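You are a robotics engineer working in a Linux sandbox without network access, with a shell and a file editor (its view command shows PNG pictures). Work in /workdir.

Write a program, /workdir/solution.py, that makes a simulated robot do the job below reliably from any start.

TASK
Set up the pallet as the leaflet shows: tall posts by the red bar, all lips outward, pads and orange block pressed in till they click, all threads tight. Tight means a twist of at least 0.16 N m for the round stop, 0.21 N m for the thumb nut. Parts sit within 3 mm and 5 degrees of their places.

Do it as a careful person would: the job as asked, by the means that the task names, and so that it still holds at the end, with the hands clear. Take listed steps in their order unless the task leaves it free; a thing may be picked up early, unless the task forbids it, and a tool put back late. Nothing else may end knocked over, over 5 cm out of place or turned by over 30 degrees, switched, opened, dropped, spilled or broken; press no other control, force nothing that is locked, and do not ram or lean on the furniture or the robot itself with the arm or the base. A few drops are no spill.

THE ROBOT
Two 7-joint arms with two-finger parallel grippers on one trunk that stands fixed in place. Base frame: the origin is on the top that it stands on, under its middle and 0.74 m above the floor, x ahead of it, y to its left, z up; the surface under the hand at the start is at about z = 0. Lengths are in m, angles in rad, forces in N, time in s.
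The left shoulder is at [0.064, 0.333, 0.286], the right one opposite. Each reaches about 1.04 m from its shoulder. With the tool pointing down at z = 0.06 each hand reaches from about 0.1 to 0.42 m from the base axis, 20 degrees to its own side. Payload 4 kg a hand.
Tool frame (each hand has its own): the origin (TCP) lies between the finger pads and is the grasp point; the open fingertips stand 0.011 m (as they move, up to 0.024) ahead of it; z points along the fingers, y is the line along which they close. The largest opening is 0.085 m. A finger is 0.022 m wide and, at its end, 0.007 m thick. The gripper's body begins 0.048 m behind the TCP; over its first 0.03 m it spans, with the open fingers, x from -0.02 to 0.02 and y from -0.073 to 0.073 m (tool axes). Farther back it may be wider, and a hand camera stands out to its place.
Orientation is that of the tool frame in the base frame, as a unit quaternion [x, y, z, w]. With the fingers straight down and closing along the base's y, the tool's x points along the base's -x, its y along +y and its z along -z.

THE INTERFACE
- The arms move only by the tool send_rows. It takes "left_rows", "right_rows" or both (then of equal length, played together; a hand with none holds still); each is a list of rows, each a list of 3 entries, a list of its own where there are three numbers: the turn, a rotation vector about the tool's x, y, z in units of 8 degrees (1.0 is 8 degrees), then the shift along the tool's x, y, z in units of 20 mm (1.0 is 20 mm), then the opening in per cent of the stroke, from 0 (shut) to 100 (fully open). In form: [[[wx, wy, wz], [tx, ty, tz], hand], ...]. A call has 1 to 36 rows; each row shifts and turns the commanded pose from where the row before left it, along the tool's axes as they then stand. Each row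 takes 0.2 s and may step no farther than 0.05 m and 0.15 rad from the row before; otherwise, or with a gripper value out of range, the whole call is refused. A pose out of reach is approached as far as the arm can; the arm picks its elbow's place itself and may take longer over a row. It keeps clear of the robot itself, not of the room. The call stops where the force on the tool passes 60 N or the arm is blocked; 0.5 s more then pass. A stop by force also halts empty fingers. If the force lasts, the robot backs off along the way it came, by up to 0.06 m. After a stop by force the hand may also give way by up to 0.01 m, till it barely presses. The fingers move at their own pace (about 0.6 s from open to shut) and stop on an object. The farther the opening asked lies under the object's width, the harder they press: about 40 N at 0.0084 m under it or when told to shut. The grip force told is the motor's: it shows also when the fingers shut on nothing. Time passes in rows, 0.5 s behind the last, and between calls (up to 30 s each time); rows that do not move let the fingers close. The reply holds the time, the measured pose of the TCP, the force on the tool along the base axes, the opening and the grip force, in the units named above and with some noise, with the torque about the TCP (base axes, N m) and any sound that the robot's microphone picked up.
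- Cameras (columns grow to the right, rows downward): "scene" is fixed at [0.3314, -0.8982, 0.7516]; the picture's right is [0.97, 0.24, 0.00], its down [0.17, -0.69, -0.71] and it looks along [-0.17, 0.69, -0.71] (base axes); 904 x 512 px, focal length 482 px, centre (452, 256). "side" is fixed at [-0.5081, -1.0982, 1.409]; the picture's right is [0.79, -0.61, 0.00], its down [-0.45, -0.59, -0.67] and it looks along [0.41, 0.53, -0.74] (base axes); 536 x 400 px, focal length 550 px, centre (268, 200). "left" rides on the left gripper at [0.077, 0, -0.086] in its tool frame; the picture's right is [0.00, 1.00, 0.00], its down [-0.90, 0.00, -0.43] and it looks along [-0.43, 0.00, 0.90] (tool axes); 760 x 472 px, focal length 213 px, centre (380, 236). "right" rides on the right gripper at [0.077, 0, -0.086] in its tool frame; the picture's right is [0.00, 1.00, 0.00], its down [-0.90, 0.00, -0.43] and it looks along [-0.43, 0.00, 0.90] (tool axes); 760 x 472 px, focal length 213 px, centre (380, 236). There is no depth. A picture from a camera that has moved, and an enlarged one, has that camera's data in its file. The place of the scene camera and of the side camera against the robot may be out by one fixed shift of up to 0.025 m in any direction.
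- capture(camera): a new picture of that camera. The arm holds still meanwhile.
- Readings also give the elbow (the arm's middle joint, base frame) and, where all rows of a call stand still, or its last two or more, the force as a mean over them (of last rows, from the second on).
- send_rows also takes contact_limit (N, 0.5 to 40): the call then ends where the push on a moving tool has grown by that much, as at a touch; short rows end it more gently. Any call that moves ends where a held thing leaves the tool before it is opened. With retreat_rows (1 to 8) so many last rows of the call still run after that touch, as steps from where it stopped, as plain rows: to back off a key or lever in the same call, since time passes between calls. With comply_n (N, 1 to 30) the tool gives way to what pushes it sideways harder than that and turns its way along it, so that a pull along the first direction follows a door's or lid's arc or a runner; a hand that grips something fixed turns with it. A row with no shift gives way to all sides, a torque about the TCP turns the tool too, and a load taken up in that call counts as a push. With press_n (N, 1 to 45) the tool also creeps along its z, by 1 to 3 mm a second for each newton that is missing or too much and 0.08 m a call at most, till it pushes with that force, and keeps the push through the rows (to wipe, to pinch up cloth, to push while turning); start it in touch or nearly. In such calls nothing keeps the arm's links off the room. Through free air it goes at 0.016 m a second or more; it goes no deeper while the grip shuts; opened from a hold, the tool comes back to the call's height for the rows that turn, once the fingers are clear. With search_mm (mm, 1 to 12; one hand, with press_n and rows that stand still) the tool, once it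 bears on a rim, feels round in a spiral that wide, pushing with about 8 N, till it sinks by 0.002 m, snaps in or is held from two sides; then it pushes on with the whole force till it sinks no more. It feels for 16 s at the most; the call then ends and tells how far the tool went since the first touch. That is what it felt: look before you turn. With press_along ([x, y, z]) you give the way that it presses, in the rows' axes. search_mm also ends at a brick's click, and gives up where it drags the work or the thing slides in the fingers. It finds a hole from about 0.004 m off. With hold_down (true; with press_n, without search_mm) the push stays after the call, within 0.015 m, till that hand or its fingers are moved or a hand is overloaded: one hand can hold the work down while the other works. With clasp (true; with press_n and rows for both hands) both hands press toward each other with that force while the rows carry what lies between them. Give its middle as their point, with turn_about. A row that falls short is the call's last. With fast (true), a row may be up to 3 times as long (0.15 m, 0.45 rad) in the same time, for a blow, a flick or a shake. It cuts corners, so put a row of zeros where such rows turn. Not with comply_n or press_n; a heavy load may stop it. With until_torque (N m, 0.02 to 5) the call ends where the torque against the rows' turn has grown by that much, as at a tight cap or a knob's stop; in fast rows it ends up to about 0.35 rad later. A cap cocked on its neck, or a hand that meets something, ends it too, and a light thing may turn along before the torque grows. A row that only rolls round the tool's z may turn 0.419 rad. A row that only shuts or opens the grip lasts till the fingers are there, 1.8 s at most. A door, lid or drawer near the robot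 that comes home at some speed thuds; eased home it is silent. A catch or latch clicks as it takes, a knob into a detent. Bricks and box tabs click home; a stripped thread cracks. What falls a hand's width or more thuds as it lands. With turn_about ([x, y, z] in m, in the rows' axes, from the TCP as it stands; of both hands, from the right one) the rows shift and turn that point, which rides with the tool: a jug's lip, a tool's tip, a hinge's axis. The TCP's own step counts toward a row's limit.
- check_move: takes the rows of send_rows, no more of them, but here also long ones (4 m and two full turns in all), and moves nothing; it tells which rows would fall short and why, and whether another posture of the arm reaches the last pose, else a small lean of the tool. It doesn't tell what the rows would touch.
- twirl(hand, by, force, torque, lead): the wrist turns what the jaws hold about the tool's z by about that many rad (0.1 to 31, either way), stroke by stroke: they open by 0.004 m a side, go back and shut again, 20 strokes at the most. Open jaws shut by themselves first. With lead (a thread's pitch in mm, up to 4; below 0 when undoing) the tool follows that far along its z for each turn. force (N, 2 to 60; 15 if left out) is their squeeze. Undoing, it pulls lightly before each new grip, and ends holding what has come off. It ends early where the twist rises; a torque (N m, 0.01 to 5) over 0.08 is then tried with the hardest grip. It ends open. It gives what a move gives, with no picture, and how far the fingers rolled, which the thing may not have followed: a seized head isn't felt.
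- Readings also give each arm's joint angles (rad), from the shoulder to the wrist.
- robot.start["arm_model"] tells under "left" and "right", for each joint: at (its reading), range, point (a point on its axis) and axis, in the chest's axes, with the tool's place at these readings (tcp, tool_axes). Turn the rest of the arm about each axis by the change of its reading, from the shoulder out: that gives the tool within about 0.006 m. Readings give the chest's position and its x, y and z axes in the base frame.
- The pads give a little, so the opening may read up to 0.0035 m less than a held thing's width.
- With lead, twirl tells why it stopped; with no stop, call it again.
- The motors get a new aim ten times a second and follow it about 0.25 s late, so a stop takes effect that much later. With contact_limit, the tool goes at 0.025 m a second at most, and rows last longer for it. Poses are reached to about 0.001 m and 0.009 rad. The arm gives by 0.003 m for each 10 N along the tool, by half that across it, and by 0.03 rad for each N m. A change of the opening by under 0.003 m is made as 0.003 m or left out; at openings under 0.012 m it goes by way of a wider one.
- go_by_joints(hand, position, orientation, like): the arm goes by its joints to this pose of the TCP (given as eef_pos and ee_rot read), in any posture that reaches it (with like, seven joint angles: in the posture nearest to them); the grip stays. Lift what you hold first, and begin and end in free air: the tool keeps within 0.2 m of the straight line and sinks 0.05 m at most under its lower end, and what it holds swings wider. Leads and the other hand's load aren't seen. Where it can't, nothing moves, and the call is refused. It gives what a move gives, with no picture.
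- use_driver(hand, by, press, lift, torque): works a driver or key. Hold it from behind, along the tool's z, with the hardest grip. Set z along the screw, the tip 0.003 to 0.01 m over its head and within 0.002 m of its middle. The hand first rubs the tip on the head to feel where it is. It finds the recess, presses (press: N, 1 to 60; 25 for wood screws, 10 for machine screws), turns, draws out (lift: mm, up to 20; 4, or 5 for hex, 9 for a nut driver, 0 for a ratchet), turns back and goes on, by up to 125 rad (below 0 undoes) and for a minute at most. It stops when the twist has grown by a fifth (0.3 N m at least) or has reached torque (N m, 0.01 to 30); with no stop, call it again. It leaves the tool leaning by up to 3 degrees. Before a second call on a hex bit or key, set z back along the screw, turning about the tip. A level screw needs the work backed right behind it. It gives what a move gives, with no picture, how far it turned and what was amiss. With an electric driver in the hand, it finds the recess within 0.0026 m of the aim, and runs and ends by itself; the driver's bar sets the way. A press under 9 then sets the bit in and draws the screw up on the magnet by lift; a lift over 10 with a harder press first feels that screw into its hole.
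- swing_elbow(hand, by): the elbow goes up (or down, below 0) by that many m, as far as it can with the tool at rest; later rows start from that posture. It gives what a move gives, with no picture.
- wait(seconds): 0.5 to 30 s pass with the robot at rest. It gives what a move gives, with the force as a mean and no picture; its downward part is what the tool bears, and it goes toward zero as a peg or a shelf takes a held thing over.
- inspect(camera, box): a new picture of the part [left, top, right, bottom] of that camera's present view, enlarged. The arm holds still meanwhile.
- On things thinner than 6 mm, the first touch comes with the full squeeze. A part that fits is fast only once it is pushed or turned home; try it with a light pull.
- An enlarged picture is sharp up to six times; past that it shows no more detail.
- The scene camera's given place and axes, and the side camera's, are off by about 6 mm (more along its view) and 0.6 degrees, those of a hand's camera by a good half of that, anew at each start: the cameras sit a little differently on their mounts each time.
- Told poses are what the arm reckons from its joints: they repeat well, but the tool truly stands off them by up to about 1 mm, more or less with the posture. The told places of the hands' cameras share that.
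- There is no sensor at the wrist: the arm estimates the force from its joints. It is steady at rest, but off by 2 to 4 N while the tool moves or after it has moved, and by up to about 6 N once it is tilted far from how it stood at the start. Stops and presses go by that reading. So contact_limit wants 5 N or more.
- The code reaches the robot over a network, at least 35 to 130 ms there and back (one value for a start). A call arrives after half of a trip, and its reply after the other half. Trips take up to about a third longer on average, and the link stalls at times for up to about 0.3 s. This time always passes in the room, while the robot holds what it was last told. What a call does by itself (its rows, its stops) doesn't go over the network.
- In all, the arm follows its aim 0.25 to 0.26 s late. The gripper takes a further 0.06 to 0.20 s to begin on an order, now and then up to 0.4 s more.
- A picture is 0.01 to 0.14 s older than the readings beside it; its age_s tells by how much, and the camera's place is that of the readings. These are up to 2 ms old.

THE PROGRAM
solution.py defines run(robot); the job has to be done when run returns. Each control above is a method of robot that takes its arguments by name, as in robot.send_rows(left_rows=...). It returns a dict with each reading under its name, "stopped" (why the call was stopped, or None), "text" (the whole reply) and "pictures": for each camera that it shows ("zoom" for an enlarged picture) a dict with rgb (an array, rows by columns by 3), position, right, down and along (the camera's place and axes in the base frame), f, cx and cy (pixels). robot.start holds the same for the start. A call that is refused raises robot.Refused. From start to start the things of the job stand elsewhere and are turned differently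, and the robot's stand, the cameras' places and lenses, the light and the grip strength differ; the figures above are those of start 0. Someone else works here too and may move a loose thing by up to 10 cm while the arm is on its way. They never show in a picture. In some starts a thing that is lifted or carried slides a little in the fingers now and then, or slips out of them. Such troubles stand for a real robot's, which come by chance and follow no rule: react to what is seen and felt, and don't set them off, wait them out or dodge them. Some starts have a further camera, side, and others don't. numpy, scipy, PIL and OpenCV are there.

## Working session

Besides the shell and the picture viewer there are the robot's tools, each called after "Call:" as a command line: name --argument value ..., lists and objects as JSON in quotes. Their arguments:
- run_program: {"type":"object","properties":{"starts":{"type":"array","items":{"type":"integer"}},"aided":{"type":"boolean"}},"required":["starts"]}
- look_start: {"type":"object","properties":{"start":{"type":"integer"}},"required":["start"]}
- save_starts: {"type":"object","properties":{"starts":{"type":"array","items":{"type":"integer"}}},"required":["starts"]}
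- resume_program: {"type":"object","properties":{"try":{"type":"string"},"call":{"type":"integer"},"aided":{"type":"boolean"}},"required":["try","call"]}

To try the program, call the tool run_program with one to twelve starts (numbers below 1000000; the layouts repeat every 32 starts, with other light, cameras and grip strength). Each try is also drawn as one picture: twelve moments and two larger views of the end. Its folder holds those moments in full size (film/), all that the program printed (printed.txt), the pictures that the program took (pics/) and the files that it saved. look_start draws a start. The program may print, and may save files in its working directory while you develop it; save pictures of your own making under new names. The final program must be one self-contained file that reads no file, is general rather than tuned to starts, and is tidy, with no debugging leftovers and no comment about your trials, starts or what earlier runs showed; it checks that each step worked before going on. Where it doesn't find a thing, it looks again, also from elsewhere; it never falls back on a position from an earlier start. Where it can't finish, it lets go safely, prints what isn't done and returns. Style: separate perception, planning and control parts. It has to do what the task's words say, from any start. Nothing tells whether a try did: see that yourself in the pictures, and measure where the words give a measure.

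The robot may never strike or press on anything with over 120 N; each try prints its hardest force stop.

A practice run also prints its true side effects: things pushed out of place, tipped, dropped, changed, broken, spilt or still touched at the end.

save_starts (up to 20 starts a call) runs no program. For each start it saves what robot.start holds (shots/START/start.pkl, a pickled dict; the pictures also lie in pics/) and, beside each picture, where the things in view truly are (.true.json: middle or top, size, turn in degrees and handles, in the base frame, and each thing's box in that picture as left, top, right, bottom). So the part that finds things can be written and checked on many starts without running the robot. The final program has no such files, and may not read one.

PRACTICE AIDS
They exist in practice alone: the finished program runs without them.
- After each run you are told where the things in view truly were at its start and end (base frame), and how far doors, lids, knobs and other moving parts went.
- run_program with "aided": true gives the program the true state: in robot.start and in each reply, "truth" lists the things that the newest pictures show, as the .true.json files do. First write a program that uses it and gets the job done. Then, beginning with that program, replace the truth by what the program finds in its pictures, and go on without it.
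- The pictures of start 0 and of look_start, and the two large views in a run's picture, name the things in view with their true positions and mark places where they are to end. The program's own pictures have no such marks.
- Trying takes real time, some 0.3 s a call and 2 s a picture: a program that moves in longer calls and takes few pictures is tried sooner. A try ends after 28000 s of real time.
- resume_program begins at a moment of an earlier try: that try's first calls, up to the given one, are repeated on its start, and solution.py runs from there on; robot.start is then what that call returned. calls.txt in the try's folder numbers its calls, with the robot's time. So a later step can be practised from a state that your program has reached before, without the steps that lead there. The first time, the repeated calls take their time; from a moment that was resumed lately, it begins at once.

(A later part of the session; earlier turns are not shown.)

```bash
cd /workdir && cat src/00_base.py src/21_body.py src/31_locate.py; cat exp/dbg.py exp/full.py tools/build.py tools/plan.py tools/dev.py
```

```text
import contextlib
import functools
import itertools
from dataclasses import dataclass, field, replace

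import cv2
import numpy as np
from scipy.spatial import ConvexHull, cKDTree
from scipy.spatial.transform import Rotation

MM = 1e-3
X, Y, Z = np.eye(3)
SIDES = ("left", "right")


# =============================================================================
# Geometry
# =============================================================================

def unit(v):
    v = np.asarray(v, float)
    return v / np.maximum(np.linalg.norm(v, axis=-1, keepdims=True), 1e-12)


def rot(vector):
    return Rotation.from_rotvec(vector).as_matrix()


def pose(position=(0, 0, 0), axes=np.eye(3)):
    """A rigid transform (or a stack of them) as a 4 x 4 matrix."""
    position, axes = np.asarray(position, float), np.asarray(axes, float)
    T = np.zeros(np.broadcast_shapes(position.shape[:-1], axes.shape[:-2]) + (4, 4))
    T[..., :3, :3], T[..., :3, 3], T[..., 3, 3] = axes, position, 1
    return T


def turn(axis, angle):
    return pose(axes=rot(np.multiply.outer(angle, axis)))


def inverse(T):
    axes = np.swapaxes(T[..., :3, :3], -1, -2)
    return pose(-(axes @ T[..., :3, 3:])[..., 0], axes)


def apply(T, points):
    return points @ np.swapaxes(T[..., :3, :3], -1, -2) + T[..., None, :3, 3]


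def shifted(T, by):
    return pose(by) @ T


def angle_between(A, B):
    trace = np.einsum("...ij,...ij->...", A[..., :3, :3], B[..., :3, :3])
    return np.arccos(np.clip((trace - 1) / 2, -1, 1))


def between(A, B, share):
    """The poses on the straight way from A to B."""
    share = np.asarray(share, float)[..., None]
    return pose(A[:3, 3] + share * (B - A)[:3, 3],
                A[:3, :3] @ rot(share * Rotation.from_matrix(A[:3, :3].T @ B[:3, :3]).as_rotvec()))


def circle(count):
    return np.arange(count) * 2 * np.pi / count


def ramp(values, zero, one):
    return np.clip((values - zero) / (one - zero), 0, 1)


def frame(z, y):
    """Axes with the given z, and with y as near to the given one as can be."""
    z = unit(z)
    x = unit(np.cross(y, z))
    return np.stack(np.broadcast_arrays(x, np.cross(z, x), z), -1)


class Solids:
    """Boxes and cylinders (along their z), for distances and lines of sight."""

    def __init__(self, poses=(), halves=(), rounds=()):
        self.poses = np.array(poses, float).reshape(-1, 4, 4)
        self.halves = np.array(halves, float).reshape(-1, 3)
        self.rounds = np.array(rounds, bool)

    def __len__(self):
        return len(self.halves)

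    def __add__(self, other):
        return Solids(np.concatenate([self.poses, other.poses]), np.concatenate([self.halves, other.halves]),
                      np.concatenate([self.rounds, other.rounds]))

    def __getitem__(self, which):
        return Solids(self.poses[which], self.halves[which], self.rounds[which])

    def moved(self, T):
        return Solids(T @ self.poses, self.halves, self.rounds)

    def grown(self, by):
        return Solids(self.poses, self.halves + by, self.rounds)

    def _local(self, points):
        """Points (n, 3) in the frame of each solid, as (3, solids, n)."""
        back = inverse(self.poses).transpose(1, 0, 2)[:3].astype(np.float32)
        return (back[..., :3].reshape(-1, 3) @ points.T.astype(np.float32)).reshape(3, len(self), -1) + back[..., 3:]

    def distances(self, points):
        """Signed distance from each solid (rows) to each point (columns)."""
        x, y, z = np.abs(self._local(points))
        x[self.rounds] = np.hypot(x[self.rounds], y[self.rounds])
        y[self.rounds] = 0
        for values, half in zip((x, y, z), self.halves.T.astype(np.float32)):
            values -= half[:, None]
        inner = np.minimum(np.maximum(np.maximum(x, y), z), 0)
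        return np.sqrt(np.maximum(x, 0) ** 2 + np.maximum(y, 0) ** 2 + np.maximum(z, 0) ** 2) + inner

    def distance(self, points, far=0.06):
        """Signed distance from each point to the nearest solid, counted up to far."""
        flat = points.reshape(-1, 3)
        result = np.full(len(flat), far)
        for k in range(0, len(flat), 8000):
            chunk = flat[k:k + 8000]
            low, high = chunk.min(0) - far, chunk.max(0) + far
            close = self[((self.poses[:, :3, 3] + self.extents > low) & (self.poses[:, :3, 3] - self.extents < high)).all(1)]
            if len(close):
                result[k:k + 8000] = np.minimum(close.distances(chunk).min(0), far)
        return result.reshape(points.shape[:-1])

    def extents(self):
        return (np.abs(self.poses[:, :3, :3]) @ self.halves[..., None])[..., 0]

    def near(self, centre, radius):
        return self[self.distances(np.reshape(centre, (-1, 3))).min(1) < radius] if len(self) else self

    def hide(self, points, eye):
        """Which of the points cannot be seen from the eye."""
        if not len(self) or not len(points):
            return np.zeros(len(points), bool)
        if len(points) > 4000:
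            return np.concatenate([self.hide(half, eye) for half in np.array_split(points, 2)])
        start = self._local(points)
        way = self._local(eye[None]) - start + np.float32(1e-9)
        half = self.halves.T[..., None].astype(np.float32)
        a, b = (-half - start) / way, (half - start) / way
        enter, leave = np.minimum(a, b).max(0), np.maximum(a, b).min(0)
        square = way[0] ** 2 + way[1] ** 2
        middle = -(start[0] * way[0] + start[1] * way[1]) / square
        chord = np.sqrt(np.maximum(middle ** 2 - (start[0] ** 2 + start[1] ** 2 - half[0] ** 2) / square, 0))
        enter = np.where(self.rounds[:, None], np.maximum(enter, middle - chord), enter)
        leave = np.where(self.rounds[:, None], np.minimum(leave, middle + chord), leave)
        return (np.maximum(enter, 0) < np.minimum(leave, 1)).any(0)

    def corners(self):
        """For each solid, points whose hull it is."""
        return [apply(T, half * np.concatenate([ring(1, z, 16) if is_round else rectangle(2, 2, z) for z in (-1, 1)]))
                for T, half, is_round in zip(self.poses, self.halves, self.rounds)]

    def skin(self, spacing):
        """Points spread over the surfaces."""
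        points = []
        for T, half, is_round in zip(self.poses, self.halves, self.rounds):
            steps = [np.linspace(-1, 1, int(np.ceil(2 * h / spacing)) + 1) for h in half]
            cube = np.stack(np.meshgrid(*steps), -1).reshape(-1, 3)
            cube = cube[np.abs(cube).max(1) > 0.999]
            if is_round:
                cube[:, :2] = unit(cube[:, :2]) * np.abs(cube[:, :2]).max(1, keepdims=True)
            points.append(apply(T, cube * half))
        points = np.concatenate(points)
        return points[self.distance(points) > -MM]


def joined(solids):
    return sum(solids, Solids())


def box(low, high, scale=MM):
    low, high = np.array(low) * scale, np.array(high) * scale
    return Solids([pose((low + high) / 2)], [np.abs(high - low) / 2], [False])


def beam(a, b, across, half_width, half_depth, is_round=False, scale=MM):
    """A box from a to b whose width lies across."""
    a, b = np.array(a) * scale, np.array(b) * scale
    return Solids([pose((a + b) / 2, frame(b - a, across))],
                  [[half_depth * scale, half_width * scale, np.linalg.norm(b - a) / 2]], [is_round])


def rod(a, b, radius, scale=MM):
    return beam(a, b, np.eye(3)[np.abs(np.subtract(b, a)).argmin()], radius, radius, True, scale)


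def ring(radius, z, count=32, at=(0, 0)):
    angle = circle(count)
    return np.stack([at[0] + radius * np.cos(angle), at[1] + radius * np.sin(angle), np.full(count, float(z))], 1)


def rectangle(length, width, z, at=(0, 0), corner=0):
    """Corners in anticlockwise order, rounded off if asked."""
    points = []
    for k, sign in enumerate(np.array([(1, 1), (-1, 1), (-1, -1), (1, -1)])):
        for angle in (k + np.linspace(0, 1, 5 if corner else 1)) * np.pi / 2:
            xy = at + sign * (np.array([length, width]) / 2 - corner) + corner * np.array([np.cos(angle), np.sin(angle)])
            points.append([*xy, z])
    return np.array(points, float)


STROKE = 0.085
PARKED = np.array([0, -0.2, 0, 1.5, 0, 0.6])
CAMERA = pose((0.0768, 0, -0.0862), frame((-0.4305, 0, 0.9026), (-0.9026, 0, -0.4305)))


def fingertip(gap):
    """How far the fingertips stand ahead of the TCP."""
    return np.sqrt(0.0575 ** 2 - (gap / 2 - 0.0057) ** 2) - 0.033


def fingers(gap):
    g, tip = gap / 2 / MM, fingertip(gap) / MM
    knuckle = (0, 61, -62 - 0.6 * g)
    one = (box((-11, g, tip - 38), (11, g + 7.5, tip)) + box((-9, g + 7, tip - 45), (9, g + 13.5, tip - 6))
           + beam((0, g + 11, tip - 22), (0, g + 26, tip - 54), X, 13, 6)
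           + beam((0, g + 25.5, tip - 45), knuckle, X, 14, 8)
           + beam((0, g + 7.5, tip - 39), (0, 13.2, -77.5), X, 19.5, 6))
    return one + one.moved(turn(Z, np.pi))


PALM = box((-13, -25, -62), (13, 25, -49)) + box((-18, -42, -100), (18, 42, -62))
WRIST = (rod((0, 0, -225), (0, 0, -100), 39) + box((-55, -20, -121), (-30, 20, -81))
         + beam((35, 0, -122), (70, 0, -106), Y, 6, 6) + beam((67, 0, -105), (95, 0, -92), Y, 17, 12)
         + box((30, -46, -165), (83, 46, -140)))


def hand(gap):
    return fingers(gap) + PALM + WRIST


@functools.cache
def hand_skin(gap_mm, spacing, shut_mm=None):
    """Points over the hand, closer together on the fingers; with shut_mm also over the way that they close."""
    parts = fingers(gap_mm * MM)
    points = [parts[[0, 1, 5, 6]].skin(spacing), (parts[[2, 3, 4, 7, 8, 9]] + (PALM + WRIST).grown(3 * MM)).skin(2.2 * spacing)]
    if shut_mm:
        points.append(fingers(shut_mm * MM)[[0, 5]].skin(spacing))
    return np.concatenate(points)


@dataclass(eq=False)
class Arm:
    """The state of one arm, as last read."""
    side: str
    kinematics: Kinematics
    q: np.ndarray = None
    tool: np.ndarray = None
    gap: float = STROKE
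    force: np.ndarray = None

    def parked(self):
        """The arm as it stands when it keeps out of the way."""
        q = np.append(PARKED, self.q[6])
        return replace(self, q=q, tool=self.kinematics.forward(q[None])[0])

    def links(self):
        (_, shoulder, _, elbow, _, wrist, _), tool = (stack[0] for stack in self.kinematics.joints(self.q[None]))
        return (rod(shoulder, elbow, 0.055, 1) + rod(elbow, wrist, 0.05, 1)
                + rod(wrist, apply(tool, -0.22 * Z[None])[0], 0.048, 1))

    def bulk(self):
        """The arm as an obstacle."""
        joints = self.kinematics.joints(self.q[None])[0][0, [3, 5]]
        return (self.links() + joined(rod(joint - 0.055 * Z, joint + 0.055 * Z, 0.06, 1) for joint in joints)
                + box((-55, -76, -225), (98, 76, 25)).moved(self.tool))


def trunk_solids(shoulders):
    """What stands fixed: the camera mast between the arms, and each arm's foot."""
    solids = (rod((0, 0, 0), (0, 0, 100), 44) + box((-112, -30, 88), (80, 30, 128))
              + rod((0, 0, 120), (-168, 0, 745), 20) + box((-190, -90, 740), (-65, 90, 915)))
    for shoulder in shoulders:
        foot = rod((0, 0, 0), (0, 0, 290), 49) + box((-62, -28, 0), (0, 28, 125))
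        solids += foot.moved(pose(shoulder * (1, 1, 0)))
    return solids


class Patch:
    """A small picture, aimed straight at a place, of how well each pixel speaks for a colour."""

    def __init__(self, view, image, shape, place, play, cells=14):
        self.eye, self.cell = view.eye, shape.radius / cells
        self.axes = frame(place - view.eye, view.pose[:3, 1])
        self.range = np.linalg.norm(place - view.eye)
        self.half, self.margin = cells + 3, int(play / self.cell) + 2
        steps = (np.arange(2 * (2 * (self.half + self.margin) + 1)) / 2 - self.half - self.margin - 0.25) * self.cell
        points = place + steps[None, :, None] * self.axes[:, 0] + steps[:, None, None] * self.axes[:, 1]
        evidence = 2 * view.sample(image, view.project(points)[0]) - 1
        evidence[~view.sees(points.reshape(-1, 3)).reshape(evidence.shape)] = 0
        self.evidence = cv2.resize(evidence, None, fx=0.5, fy=0.5, interpolation=cv2.INTER_AREA)

    def flat(self, points):
        local = (points - self.eye) @ self.axes
        return local[..., :2] / local[..., 2:] * self.range / self.cell

    def scores(self, hulls, shifts):
        """The evidence within the outline of the hulls, for each of the shifts of flat()."""
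        stencil = np.zeros((2 * self.half + 1,) * 2, np.uint8)
        for hull in hulls:
            outline = cv2.convexHull(np.round((self.flat(hull) + self.half) * 16).astype(np.int32))
            cv2.fillConvexPoly(stencil, outline, 1, shift=4)
        sums = cv2.matchTemplate(self.evidence, stencil.astype(np.float32), cv2.TM_CCORR)
        cell = np.clip(np.round(shifts).astype(int) + self.margin, 0, 2 * self.margin)
        return sums[cell[:, 1], cell[:, 0]] * self.cell ** 2


def likely_poses(shape, shown, place, orientations, play, floor, count):
    """The poses near a place and over a floor, in the given orientations, whose outlines take in most of the colour."""
    patches = [Patch(view, image, shape, place, 1.6 * play) for view, image in shown]
    steps = np.linspace(-play, play, 2 * min(int(play / patches[0].cell), 7) + 1)
    places = place + np.stack(np.meshgrid(steps, steps, steps), -1).reshape(-1, 3)
    shifts = [patch.flat(places) for patch in patches]
    hulls = [corners - shape.middle for corners in shape.solids.grown(-0.4 * patches[0].cell).corners()]
    found = []
    for R in orientations:
        turned = [hull @ R.T + place for hull in hulls]
        total = sum(patch.scores(turned, shift) for patch, shift in zip(patches, shifts))
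        lowest = min(((shape.corners - shape.middle) @ R[2]).min(), (hulls[0] @ R[2]).min() - floor)
        total[places[:, 2] + lowest < -2.5 * MM] = -1
        best = total.argmax()
        found.append((total[best], pose(places[best] - R @ shape.middle, R)))
    poses = []
    for _, T in sorted(found, key=lambda item: -item[0]):
        if all(shape.difference(T, other)[1] > 0.45 for other in poses):
            poses.append(T)
        if len(poses) == count:
            break
    return poses
import resource,pickle,time,traceback,warnings
warnings.simplefilter("ignore")
np.set_printoptions(precision=3,suppress=True,linewidth=200)
LOGF=open('log.txt','w'); CLOCK=[0.0]; LAST=[None]; T0=time.time()
def log(*a):
    print(f'{CLOCK[0]:.0f}s/{time.time()-T0:.0f}',*a,file=LOGF,flush=True)
def eul(T): return f"{(T[:3,3]*1e3).round(1)}{Rotation.from_matrix(T[:3,:3]).as_euler('xyz',degrees=True).round(1)}"
_read0=Driver._read
def _read1(self,reply):
    CLOCK[0]=reply['time_s']; LAST[0]={k:v for k,v in reply.items() if k!='pictures'}; return _read0(self,reply)
Driver._read=_read1
REC=[]
_view0=Driver._view
def _view1(self,camera,picture):
    v=_view0(self,camera,picture); v.number=len(REC)
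    REC.append(dict(camera=camera,time=CLOCK[0],pic={k:(cv2.imencode('.jpg',x,[cv2.IMWRITE_JPEG_QUALITY,97,cv2.IMWRITE_JPEG_SAMPLING_FACTOR,cv2.IMWRITE_JPEG_SAMPLING_FACTOR_444])[1] if k=='rgb' else x) for k,x in picture.items()},
        screens=(v.screens.poses,v.screens.halves,v.screens.rounds),arms=[(a.q,a.tool,a.gap) for a in self.arms],mount=v.mount.error.copy()))
    return v
Driver._view=_view1
def dump(robot,**extra):
    pickle.dump(dict(rec=REC,start={k:v for k,v in robot.start.items() if k!='pictures'},**extra),open('rec.pkl','wb'))
_run0=run
JOB=[]
_init0=Job.__init__
def _init1(self,robot): _init0(self,robot); JOB.append(self)
Job.__init__=_init1
def run(robot):
    try: _run0(robot)
    except Exception: log(traceback.format_exc()); print('CRASH')
    finally:
        sc=JOB[0].scene; log('end',resource.getrusage(0).ru_maxrss//1024,'MB cpu',round(time.process_time())); dump(robot,things=[(t.kind,t.pose,t.score) for t in sc.things],bench=sc.bench)
"""build.py [exp.py [max_prefix]] : concatenates src/*.py (and an experiment) into solution.py"""
import sys,glob,os
top=sys.argv[2] if len(sys.argv)>2 else '99'
s=''.join(open(f).read() for f in sorted(glob.glob('/workdir/src/*.py')) if os.path.basename(f)[:2]<=top)
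if len(sys.argv)>1:
    for f in sys.argv[1].split(','): s+='\n\n'+open(f).read()
open('/workdir/solution.py','w').write(s)
compile(s,'solution.py','exec')
print(len(s.splitlines()),'lines')
exec(open('/workdir/tools/rec.py').read().split("if __name__")[0])
def log(*a): print('     ',*a)
def scene_of(run):
    f=f'runs/{run}/scene.pkl'
    views,sc,d=load(run,False); sc.bench=d['bench']; sc.doubt=0.01; sc.unexplored=0
    if not os.path.exists(f):
        L=[(t.kind,t.pose,1) for t in things_of(d) if t.kind in LARGE]
        for t,kind,sp,s2 in spots_of(run):
            if len(sp.views)>=2: th=recognise(sp,[kind],s2); L.append((kind,th.pose,th.score))
        pickle.dump(L,open(f,'wb'))
    sc.things=things_of(dict(things=pickle.load(open(f,'rb')))); sc.deck.pose[2,3]=0.026; sc.bench[2,3]=0
    return sc
def steps(sc):
    deck=sc.deck
    yield 'block',deck,pose((-0.008,0,0)); yield 'bar',deck,pose((-0.128,0,0.01))
    for y in (1,-1): yield 'nut',deck,pose((-0.128,y*0.028,0.02))
    yield 'stop',deck,pose((0.112,0,0))
    for k,x in (('tall post',-0.068),('short post',0.052)):
        for y in (1,-1): yield k,deck,pose((x,y*0.056,0),rot((1-y)*np.pi/2*Z))
    for p in sc.of_kind('tall post')+sc.of_kind('short post'): yield 'pad',p,pose((0,-0.003,p.shape.corners[:,2].max()-0.02))
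if __name__=='__main__':
  for k in KINDS: t0=time.time(); print(k,len(grasps_for(k).costs),round(time.time()-t0,1),end='; ')
  for run in sys.argv[1:]:
    _l=log; log=lambda *a:None; sc=scene_of(run); log=_l; print(run)
    for kind,base,seat in steps(sc):
        loose=[t for t in sc.of_kind(kind) if t.base is None]
        if not loose: continue
        th=loose[0]; S=base.pose@seat; print('  ',kind,eul(th.pose))
        for n in range(5):
            t0=time.time(); r=Route(sc,th,S); leg=r.first_leg()
            if leg is None: print('      NO PLAN',round(time.time()-t0,1)); break
            reach,seated=r.second_leg(leg[0].arm,leg[1]); 
            if time.time()-t0>4: print('      slow',round(time.time()-t0,1))
            if seated: break
            th.pose=reach.tool@inverse(leg[1].poses[0]); th.pose[2,3]-=th.corners[:,2].min()
        th.pose=S; th.base=base
        if KINDS[kind].pitch: p=plan_turning(sc,th,S); print('      turn',p and (p[0].side,p[1],p[3]))
import glob,os,sys,pickle,time
sys.path.insert(0,'/workdir/tools')
from mont import mont
for _f in sorted(glob.glob('/workdir/src/*.py')): exec(compile(open(_f).read(),_f,'exec'))
np.set_printoptions(precision=3,suppress=True,linewidth=170)
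def overlay(shape,T,view,reach=1*MM,img=None,crop=False):
    im=view.rgb.copy() if img is None else img
    e=find_edges(shape,T,view,reach)
    px=view.project(apply(T,e.points))[0]
    for p,w,o in zip(px,e.weights,e.misfit(T)[0]):
        c=(0,255,0) if w>0.1 and abs(o)<0.5*MM else (255,255,0) if w>0.1 else (255,0,255)
        cv2.circle(im,tuple(np.round(p*16).astype(int).tolist()),12,c,-1,cv2.LINE_AA,4)
    return im
def wire(im,view,solids,col=(255,0,0)):
    for c in solids.corners():
        px,d=view.project(c)
        if (d>0.01).all(): cv2.polylines(im,[cv2.convexHull(np.round(px*8).astype(np.int32))],True,col,1,cv2.LINE_AA,3)
    return im
def start(s): return pickle.load(open(f'/workdir/shots/{s}/start.pkl','rb'))
def eul(T): return f"{(T[:3,3]*1e3).round(1)}{Rotation.from_matrix(T[:3,:3]).as_euler('xyz',degrees=True).round(1)}"
def log(*a): print(*a)
def load(run,fresh=True):
    """views of a recorded run, and a Scene"""
    d=pickle.load(open(glob.glob(f'/workdir/runs/{run}/rec.pkl')[0],'rb')); st=d['start']
    arms=[Arm(h,Kinematics(st['arm_model'][h],np.array(st['chest position']))) for h in SIDES]
    mounts={}; views=[]
    for k,r in enumerate(d['rec']):
        p=dict(r['pic']); p['rgb']=cv2.imdecode(p['rgb'],1)
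        m=mounts.setdefault(r['camera'],Mount())
        if not fresh: m.error=r['mount']
        v=View(p,m,Solids(*r['screens'])); v.camera=r['camera']; v.number=k; v.time=r['time']; v.arms=r['arms']; views.append(v)
    for a,(q,t,g) in zip(arms,d['rec'][-1]['arms']): a.q,a.tool,a.gap=q,t,g
    return views,Scene(arms),d
def things_of(d): return [Thing(k,(SHAPES[k] if k in SHAPES else LARGE[k][0]),T,s) for k,T,s in d['things']]
def crop(im,view,T,shape,size=300,m=1.25):
    c,dep=view.project(apply(T,shape.middle[None])); r=shape.radius*m*view.f/dep[0]
    M=np.array([[size/2/r,0,size/2-c[0,0]*size/2/r],[0,size/2/r,size/2-c[0,1]*size/2/r]])
    out=cv2.warpAffine(im,M,(size,size),flags=cv2.INTER_CUBIC); return out,M
def show(shape,T,view,size=300,gain=1.0,dots=True):
    out,M=crop(np.clip(view.rgb*gain,0,255).astype(np.uint8),view,T,shape,size)
    if dots:
        e=find_edges(shape,T,view,1*MM); px=view.project(apply(T,e.points))[0]@M[:,:2].T+M[:,2]
        for p,w,o in zip(px,e.weights,e.misfit(T)[0]):
            cv2.circle(out,tuple(np.round(p*16).astype(int).tolist()),14,(0,255,0) if w>0.1 and abs(o)<0.5*MM else (255,255,0) if w>0.1 else (255,0,255),-1,cv2.LINE_AA,4)
    return out
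```

```bash
cd /workdir && python3 tools/lg.py '029_start22' | grep -vE "^ *[0-9.]+ (from|hop|twirl|press|locate)" | cut -c1-220 | sed -n 25,120p
```

```text
957 there? block 0 0
957 there? bar 168 236
1286 TROUBLE stop the stop is not where it was
1306 there? leaflet 0 0
1306 there? deck 211 216
1306 there? pad board 482 571
1306 there? post holder 0 0
1306 there? nut 0 0
1306 there? block 121 125
1306 there? bar 26 30
1306 there? nut 0 0
1340 TROUBLE stop the stop is not where it was
1357 there? leaflet 137 209
1357 there? deck 634 680
1357 there? pad board 320 368
1357 there? post holder 98 116
1357 there? nut 171 204
1357 gone pad
1357 there? block 192 213
1357 there? bar 201 251
1357 there? nut 143 159
1920 stopped the force on the tool changed by as much as was asked; the commanded pose now lies on the row's line, as far along as the tool got 0.0171
1931 end 388 MB cpu 149
```

```bash
cd /workdir && cat tools/lg.py; grep -vE "there\?|from |locate deck|twirl|press " runs/029_start22/log.txt | cut -c1-200 | awk '{split($1,a,"s/"); if (a[1]>1230 && a[1]<1600) print}' | head -120
```

```text
"""lg.py run [from to] [-a]: the log without the routine lines"""
import sys,re,glob
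a=[x for x in sys.argv[1:] if not x.startswith('-')]; full='-a' in sys.argv
lo,hi=(float(a[1]),float(a[2])) if len(a)>2 else (0,1e9)
for d in sorted(glob.glob('/workdir/runs/'+a[0])):
  print('##',d.split('/')[-1]); t=0
  for l in open(d+'/log.txt'):
    m=re.match(r'(\d+)s/\d+ (.*)',l)
    if not m:
        if lo<=t<=hi: print(l.rstrip()[:200])
        continue
    t,r=int(m[1]),m[2]
    if not lo<=t<=hi: continue
    r=re.sub(r'\s+',' ',r).replace('[ ','[').replace(' ]',']').strip()
    w=r.split()
    if w[0]=='from' and '-h' not in sys.argv: continue
    if w[0]=='flips' and '-f' not in sys.argv: continue
    if w[0]=='hop' and w[-1]=='None' and float(w[3])<0.3 and float(w[5])<5: continue
    if r.startswith('twirl None') and '-t' not in sys.argv: continue
    if not full:
        sc=re.search(r' (-?[01]\.\d+) ',r); s=float(sc[1]) if sc else 1
        if w[0] in('large','calibrated') and s>0.55 or w[0] in('found','confirm') and s>0.78: continue
        if w[0] in('in','locate','on') and s>0.7: continue
        if w[0] in('gripped','put','=====','spots','large?','firm') or r.startswith('descent None') or r.startswith('twirl the twist at the wrist rose'): continue
        if w[0]=='press' and 'search' not in r and r.endswith('None') and w[1]!='30': continue
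        if w[0]=='stopped' and 'it sank' in r: continue
        r=re.sub(r'stopped in row \d+ \(\w+ hand\): ','',r).replace('; the commanded pose is now the measured one','').replace(', or is held from two sides','').replace("9 {'search_mm': 4}",'search')
        if w[0]=='plan' and float(re.search(r'cost (\S+)',r)[1])<10: continue
    print(t,r[:170])
1271s/703 on seat nut 0.88 172 [ -0.   -0.    0.1  -1.    1.5 130.2]
1271s/703 ===== stop
1271s/703 plan right Stop cost 3.7 grasp [  0.  -16.5  65.3][180. -45.  90.] 0.8 pick 1.1
1275s/704 hop right dq 0.01 dp 0.4 [ 0.  0.  0. -0. -0.  0.  0.] None
1278s/705 hop right dq 0.03 dp 0.6 [ 0. -0.  0. -0. -0.  0.  0.] None
1279s/706 confirm stop 0.95 174 [-1.6 -1.4 -1.5 -5.3  1.1  2.8]
1282s/707 descent None [ 0.2 -0.1 -0.1 -0.3 -2.5 -0.3] [-1.1 -1.6  1.7]
1284s/708 gripped stop 34.7 [-1.09 -1.79  1.8 ] 38.2
1286s/709 TROUBLE stop the stop is not where it was
1290s/710 hop right dq 0.01 dp 0.8 [ 0. -0.  0.  0. -0.  0.  0.] None
1293s/711 hop right dq 0.01 dp 0.6 [-0.  0. -0. -0.  0.  0. -0.] None
1295s/712 hop right dq 0.02 dp 0.3 [-0.  0. -0. -0. -0. -0.  0.] None
1298s/713 hop right dq 0.04 dp 0.8 [ 0.  0.  0. -0.  0.  0. -0.] None
1300s/713 hop right dq 0.29 dp 0.9 [ 0.3 -0.   0.3  0.   0.   0.  -0. ] None
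1305s/716 hop right dq 0.11 dp 0.6 [-0.1  0.  -0.1 -0.   0.   0.  -0. ] None
1306s/717 spots [('cream', [167, -491, 29])]
1308s/718 hop right dq 0.03 dp 0.9 [-0. -0. -0.  0.  0. -0.  0.] None
1312s/720 hop right dq 0.04 dp 1.2 [ 0.  0.  0. -0. -0.  0.  0.] None
1316s/722 hop right dq 0.06 dp 0.4 [ 0.1 -0.   0.1  0.  -0.   0.   0. ] None
1317s/723    flips stop [0.9, 0.7, 0.7, 0.9]
1317s/724 found stop 0.9 [ 183.4 -462.7   17.5][ 90.    8.  -29.2] [179, 180, 181]
1317s/724 plan right Stop cost 3.0 grasp [  0.  -12.2  52.5][180.  45. -90.] 0.1 pick 1.3
1323s/725 hop right dq 0.04 dp 0.8 [ 0.  0.  0. -0. -0.  0.  0.] None
1324s/727 confirm stop 0.94 183 [ 0.2  0.2 -0.1 -1.2 -0.2 -2.4]
1327s/727 descent None [ 0.2 -0.1  0.5  6.4  4.2  2.1] [-1.9 -2.4 -0.5]
1330s/728 gripped stop 34.7 [-2.21 -2.02 -0.3 ] 38.3
1334s/730 in hand 0.95 184 [ 0.1  0.4 -0.2  2.3  5.1 -3.2] 34.7
1338s/732 hop right dq 0.01 dp 0.1 [ 0.  0.  0. -0. -0.  0.  0.] None
1340s/733 hop right dq 1.0 dp 169.7 [-0.6 -0.   0.2  0.1 -0.  -0.1 -1. ] stopped (right hand): the held thing left the tool; the commanded pose is now the measured one
1340s/733 TROUBLE stop the stop is not where it was
1342s/733 hop right dq 0.01 dp 0.8 [ 0. -0.  0. -0. -0.  0.  0.] None
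1344s/734 hop right dq 0.01 dp 0.8 [-0.  0. -0. -0. -0. -0.  0.] None
1347s/735 hop right dq 0.08 dp 1.0 [-0.1  0.  -0.1 -0.  -0.   0.   0. ] None
1356s/739 hop right dq 0.01 dp 0.7 [ 0. -0.  0.  0. -0.  0.  0.] None
1357s/739 gone pad
1357s/740 spots [('cream', [251, -237, 17]), ('blue', [166, -272, 9])]
1360s/741 hop right dq 0.0 dp 0.2 [ 0.  0.  0. -0.  0.  0. -0.] None
1364s/743 hop right dq 0.14 dp 0.4 [-0.1  0.  -0.1 -0.  -0.   0.   0. ] None
1370s/746 hop right dq 0.04 dp 0.1 [-0. -0. -0. -0.  0.  0. -0.] None
1373s/747 hop right dq 0.05 dp 0.3 [-0.  0. -0. -0.  0.  0. -0.] None
1374s/749    flips stop [0.93, 0.68, 0.68, 0.93]
1374s/749 found stop 0.93 [ 284.  -232.3   17.5][-90.    3.1  93.5] [187, 189, 192]
1374s/750    flips pad [0.88, 0.61, 0.61, 0.88]
1374s/750 found pad 0.87 [ 164.8 -271.    10.8][180.   -0.  -78.7] [188, 190, 191, 193]
1374s/754 plan left [392.1  38.   10.8][180.   0.  90.] cost 4.8 grasp [  0.    0.1 -18.2][  0. -15. -90.] 0.2 pick 0.3
1381s/755 hop right dq 0.01 dp 0.6 [ 0.  0.  0. -0.  0.  0.  0.] None
1383s/756 hop right dq 0.03 dp 0.3 [ 0. -0.  0. -0.  0.  0. -0.] None
1387s/757 hop left dq 0.01 dp 0.6 [ 0. -0. -0.  0.  0. -0.  0.] None
1389s/758 hop left dq 0.02 dp 0.4 [-0.  0. -0. -0.  0. -0. -0.] None
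1390s/759 confirm pad 0.84 195 [  1.6   1.9  -0.1  -8.6  -2.8 -10.2]
1394s/761 descent None [-0.4 -0.4  0.9  1.  -9.5  3.3] [-1.5 -0.5  0.2]
1397s/761 gripped pad 16.8 [-1.31 -1.89 -0.3 ] 37.1
1400s/764 in hand 0.88 196 [-0.4  0.2 -0.   0.1 -2.2 -0.1] 16.8
1406s/766 hop left dq 0.03 dp 1.0 [ 0.  0.  0. -0. -0.  0.  0.] None
1408s/768 hop left dq 0.01 dp 0.6 [ 0.  0.  0. -0. -0.  0.  0.] None
1409s/769 in hand 0.89 197 [-0.2 -0.6 -0.  -0.6 -2.9  0.6] 16.8
1412s/770 put [-0.1 -1.2 -0.4 -4.1 -1.5  1.5] [-0.5  1.4  2.3]
1416s/772 confirm pad 0.85 199 [ 0.3 -0.4 -0.1 -3.4 -9.2  3.6]
1416s/777 plan left [292.1  38.2   7. ][ 0.  0. 90.] cost 7.8 grasp [ 0.   0.8 28.8][180. -15.  90.] 0.6 pick 1.9
1423s/779 hop left dq 0.01 dp 0.7 [-0. -0. -0. -0.  0.  0. -0.] None
1430s/781 hop left dq 0.04 dp 0.3 [-0.  0. -0. -0.  0.  0. -0.] None
1431s/782 confirm pad 0.82 201 [ -0.3  -0.2   0.1  -1.8   1.8 -14.8]
1434s/783 descent None [ 0.1  0.1  0.2 -0.4  2.2  6.7] [-1.6 -0.8  3. ]
1436s/784 gripped pad 17.1 [-1.08 -1.51  0.52] 37.6
1440s/786 in hand 0.86 202 [-0.   0.4  0.   0.1  4.7  0.2] 17.1
1449s/790 hop left dq 0.04 dp 0.7 [ 0. -0.  0.  0. -0. -0.  0.] None
1450s/791 in hand 0.87 203 [-0.6 -0.5 -0.1 -1.   5.8 -1. ] 17.1
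1453s/793 put [ 0.5  0.3 -1.   6.1 -2.6 -3.8] [-3.4 -0.6  1.9]
1458s/795 confirm pad 0.89 205 [  0.4  -0.2   0.1   0.   -4.1 -36.8]
1458s/803 plan right [112.2  98.5  12. ][ 0.  0. 90.] cost 5.3 grasp [ 0.   0.  35.4][180.   0. -90.] 0.1 pick 0.0
1466s/805 hop left dq 0.03 dp 0.4 [ 0. -0.  0.  0. -0. -0.  0.] None
1468s/806 hop left dq 0.03 dp 0.6 [-0.  0. -0. -0. -0.  0.  0.] None
1472s/807 hop right dq 0.01 dp 0.5 [-0. -0. -0. -0.  0.  0. -0.] None
1475s/807 hop right dq 0.03 dp 0.6 [-0. -0. -0. -0.  0.  0. -0.] None
1476s/809 confirm short post 0.9 207 [-1.4 -1.4 -0.3 -1.8  3.8  1.2]
1479s/810 descent None [ 0.  -0.5  0.3 -3.7 -5.2 -1.8] [-0.6 -1.   0.8]
1482s/811 gripped short post 33.9 [-1.28 -0.62  0.14] 37.7
1486s/813 in hand 0.88 208 [-0.5 -0.3 -0.1 -0.6 10.3  0.9] 33.9
1490s/815 hop right dq 0.0 dp 0.3 [ 0. -0.  0.  0. -0.  0.  0.] None
1491s/816 in hand 0.9 209 [-0.3 -0.8 -0.  -2.8 -0.2 -0.6] 33.9
1494s/817 put [-0.3  0.9 -0.4  4.5 -0.8 -3.8] [ 0.  -0.8  0.4]
1499s/819 confirm short post 0.92 211 [  0.5   0.1  -0.2   1.9   3.3 -10.3]
1499s/822 plan left [192.1  38.4   7. ][ 0.  0. 90.] cost 7.8 grasp [ 0.   0.8 28.8][180.  15. -90.] 0.6 pick 1.9
1505s/824 hop right dq 0.07 dp 0.8 [ 0.1  0.   0.1 -0.  -0.   0.   0. ] None
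1508s/824 hop right dq 0.0 dp 0.6 [ 0.  0.  0. -0.  0.  0.  0.] None
1512s/825 hop left dq 0.04 dp 1.5 [-0.  0. -0. -0.  0.  0. -0.] None
1514s/826 hop left dq 0.03 dp 0.7 [-0.  0. -0. -0.  0.  0. -0.] None
1515s/827 confirm pad 0.85 213 [-0.2  0.8  0.1 -0.6 -6.4  4.5]
1520s/828 descent None [ 0.9  0.   1.  -2.6 -0.2  1.5] [-1.3  0.9  2.6]
1522s/828 gripped pad 16.8 [-1.23  0.93  1.37] 37.7
1526s/830 in hand 0.87 214 [-0.8 -0.4 -0.1 -0.3  0.6  0.4] 16.8
1530s/832 hop left dq 0.01 dp 0.5 [-0.  0. -0. -0.  0.  0. -0.] None
1535s/834 hop left dq 0.05 dp 0.4 [-0.  0. -0. -0.  0.  0. -0.] None
1536s/835 in hand 0.85 215 [ 0.3  0.1 -0.   0.6 -1.2 -0.5] 16.8
1539s/836 put [ 0.4  0.6 -0.8  2.5  2.  -1.5] [-1.4  0.   1.1]
1544s/838 confirm pad 0.89 217 [-1.7  0.1  0.1  1.5 -1.8 -1.3]
1544s/843 plan right [192.1  38.4   7. ][ 0.  0. 90.] cost 5.0 grasp [ 0.   0.  20.8][180.   0.  90.] 0.0 pick 0.0
1551s/844 hop left dq 0.03 dp 0.9 [ 0.  0.  0. -0. -0.  0.  0.] None
1553s/845 hop left dq 0.01 dp 0.6 [ 0. -0.  0.  0.  0.  0.  0.] None
1558s/846 hop right dq 0.03 dp 0.3 [-0. -0. -0.  0.  0. -0. -0.] None
1562s/847 hop right dq 0.02 dp 0.9 [-0. -0. -0.  0.  0. -0. -0.] None
1563s/848 confirm pad 0.87 219 [ 1.9 -1.5  0.2  2.4 -0.2 -1.3]
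1566s/849 descent None [-0.3 -0.1  0.3  4.  -6.7  1.8] [-1.  -1.2  0. ]
1569s/850 gripped pad 17.9 [-1.27 -0.79  0.02] 37.9
1572s/852   firm 0.76 0.5 slid 0.77 [0.8 0.1 0.8]
1572s/852 in hand 0.76 220 [-0.5  0.8 -0.1 -0.6  0.8  0.2] 17.9
1573s/852 hop right dq 0.01 dp 0.7 [-0.  0. -0. -0.  0.  0. -0.] None
1574s/853   firm 0.78 0.6 slid 0.81 [0.2 0.  1. ]
1574s/853 in hand 0.78 221 [-0.6  0.2 -0.1 -0.8  1.1  0.1] 17.9
1577s/854 put [-0.4  0.1 -0.6  0.6 -3.4 -6.4] [-1.2 -0.4  0.2]
1582s/856 confirm pad 0.85 223 [ 1.5 -0.4  0.2  2.4 -1.1 25.4]
1582s/860 plan right [192.1  38.4   7. ][ 0.  0. 90.] cost 5.0 grasp [ 0.   0.  20.8][180.   0. -90.] 0.0 pick 0.0
1595s/863 hop right dq 0.04 dp 0.1 [ 0. -0.  0.  0. -0. -0.  0.] None
1596s/864 confirm pad 0.85 225 [-0.3  0.1  0.1  0.3  1.  -2. ]
```

```bash
cd /workdir && cp -r src bak/src_c7 && cat tools/ed.py && sed -n 1,79p src/10_shapes.py && grep -n "def in_hand" -A48 src/33_find.py
```

```text
def sub(f,a,b,n=1):
    f='/workdir/src/'+f if '/' not in f else f
    s=open(f).read(); assert s.count(a)==n or (n==0 and s.count(a)),(f,s.count(a),a); open(f,'w').write(s.replace(a,b))
def block(f,start,end,new):
    """replaces from the text start up to (not including) the text end (None: the file's end)"""
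    f='/workdir/src/'+f if '/' not in f else f
    s=open(f).read(); assert s.count(start)==1,(f,s.count(start),start); i=s.index(start); j=len(s) if end is None else s.index(end,i+1)
    open(f,'w').write(s[:i]+new+s[j:])


# =============================================================================
# What the things look like (drawn in mm)
# =============================================================================

SMOOTH, CREASE, RIM = 0, 1, 2


def loft(*rings):
    """The edges of a skin over anticlockwise rings: ends, the two faces' normals and the sort."""
    here = np.array(rings, float)
    ahead = np.roll(here, -1, 1)
    sides = unit(np.cross(ahead[1:] - here[:-1], here[1:] - ahead[:-1]))
    cap = np.broadcast_to(unit(np.cross(here[0], ahead[0]).sum(0)), (1,) + here.shape[1:])
    faces = np.concatenate([-cap, sides, cap])
    edges = np.concatenate([np.concatenate([here, ahead, faces[:-1], faces[1:]], 2).reshape(-1, 12),
                            np.concatenate([here[:-1], here[1:], np.roll(sides, 1, 1), sides], 2).reshape(-1, 12)])
    bend = (edges[:, 6:9] * edges[:, 9:12]).sum(1)
    return np.column_stack([edges, np.where(bend < 0.68, CREASE, SMOOTH)])


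def lathe(*profile, at=(0, 0)):
    return loft(*[ring(radius, z, at=at) for radius, z in profile])


def rim(loop):
    """The edge of a hole or a dark mark that is seen with its loop running anticlockwise."""
    ahead = np.roll(loop, -1, 0)
    normal = np.broadcast_to(unit(np.cross(loop, ahead).sum(0)), loop.shape)
    return np.column_stack([loop, ahead, normal, normal, np.full(len(loop), RIM)])


def groove(radius, z):
    """The lower edge of a dark line round a cylinder."""
    loop = ring(radius, z)
    ahead = np.roll(loop, -1, 0)
    normal = unit((loop + ahead) * (1, 1, 0))
    return np.column_stack([loop, ahead, normal, normal, np.full(len(loop), RIM)])


class Shape:
    """A thing's colour, its solids, and points along its edges."""

    def __init__(self, colour, solids, edges, spacing=1.5, folds=1, flips=False, unseen=Solids()):
        """folds: how often it looks the same in a turn about z (0: always); flips: also upside down."""
        self.colour, self.solids, self.folds, self.flips = colour, solids, folds, flips
        self.bulk = solids + unseen
        edges = np.concatenate(edges)
        length = np.linalg.norm(edges[:, 3:6] - edges[:, :3], axis=1)
        counts = np.maximum(np.round(length / spacing), 1).astype(int)
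        share = np.concatenate([(np.arange(n) + 0.5) / n for n in counts])[:, None]
        self.corners = edges[ConvexHull(edges[:, :3]).vertices, :3] * MM
        self.stretch = np.repeat(length / counts / spacing, counts)
        edges = np.repeat(edges, counts, 0)
        self.points = (edges[:, :3] * (1 - share) + edges[:, 3:6] * share) * MM
        self.tangents = unit(edges[:, 3:6] - edges[:, :3])
        self.faces = edges[:, 6:12].reshape(-1, 2, 3)
        self.sorts = edges[:, 12].astype(int)
        self.outward = np.where(self.sorts[:, None] == RIM, np.cross(self.faces[:, 0], self.tangents),
                                unit(self.faces.sum(1)))
        self.middle = (self.corners.min(0) + self.corners.max(0)) / 2
        self.radius = np.linalg.norm(self.corners - self.middle, axis=1).max()

    def twins(self, count=24):
        """The turns that leave the shape as it is."""
        count = self.folds or count
        turns = turn(Z, circle(count))
        return np.concatenate([turns, turns @ turn(X, np.pi)]) if self.flips else turns

    def twin_near(self, T, other):
        """The same placing of the shape as T, with its axes as near as can be to those of the other."""
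        twins = T @ self.twins(360)
        return twins[angle_between(twins, other).argmin()]

    def difference(self, T, other):
        """How far apart two placings are, and by what angle."""
        return (np.linalg.norm(apply(T, self.middle[None]) - apply(other, self.middle[None])),
                angle_between(T @ self.twins(72), other).min())
214:def in_hand(thing, tool, gap, view, scene):
215-    """The pose of a held part: near to where it was in the fingers, unless it has slid down or swung."""
216-    firm, score = track(thing, view, scene, HELD, tool[:3, :3], 2)
217-    aside = abs((apply(firm, thing.shape.middle[None])[0] - thing.middle) @ tool[:3, 0])
218-    if score > 0.82 and aside < 1.2 * MM:
219-        return firm, score
220-    for nudge in ring(1.5 * MM, 0, 6) @ tool[:3, :3].T if score < 0.75 else ():
221-        T, fitness = track(thing, view, scene, HELD, tool[:3, :3], 2, shifted(thing.pose, nudge))
222-        if fitness > score + 0.03:
223-            firm, score, aside = T, fitness, abs((T - thing.pose)[:3, 3] @ tool[:3, 0])
224-    face = apply(tool, ground_grid((-0.01, fingertip(gap) - 0.035), (0.0101, fingertip(gap)), 2 * MM).reshape(-1, 3)[:, [0, 2, 1]])
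225-    depth = thing.solids.distance(face)
226-    pinch = pose(face[depth < max(depth.min() + MM, 0)].mean(0), tool[:3, :3])
227-    axes = frame(tool[:3, 1], Z)[:, [0, 2, 1]] * (-1, 1, 1)
228-    starts = [shifted(pinch @ turn(Y, angle) @ inverse(pinch) @ thing.pose, -drop * MM * Z)
229-              for angle in ((0,) if score > 0.6 else (0, 0.25, -0.25)) for drop in (2, 6, 11)]
230-    found = [track(thing, view, scene, SLID, axes, 3, start, pinch[:3, 3]) for start in starts]
231-    slid, better = max(((T, fitness) for T, fitness in found if thing.shape.solids.moved(T).distance(face).min() < MM),
232-                       key=lambda item: item[1], default=(firm, score))
233-    log("  firm", round(score, 2), round(aside * 1e3, 1), "slid", round(better, 2), ((slid - thing.pose)[:3, 3] * 1e3).round(1))
234-    sank = (slid - thing.pose)[2, 3] < 0 or score < 0.6
235-    return (slid, better) if sank and better > score + (0.05 if aside < 1.2 * MM else -0.02) else (firm, score)
236-
237-
238-def on_seat(thing, seat, view, scene):
239-    """The pose of a part that stands on or over its seat."""
240-    kind = KINDS[thing.kind]
241-    slack = (0.25 * MM, 0.25 * MM, 4 * MM, 0.01, 0.01, 0.3 if kind.pitch else 0.02)
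242-    seat = thing.shape.twin_near(seat, thing.pose)
243-    starts = [shifted(seat @ turn(Z, angle), height * MM * Z) for height in range(0, min(kind.entry, 12) + 1, 3)
244-              for angle in ((0, np.pi / 8) if thing.shape.folds == 8 else (0,))]
245-    return max((track(thing, view, scene, slack, reach=2, start=T) for T in starts), key=lambda found: found[1])
```

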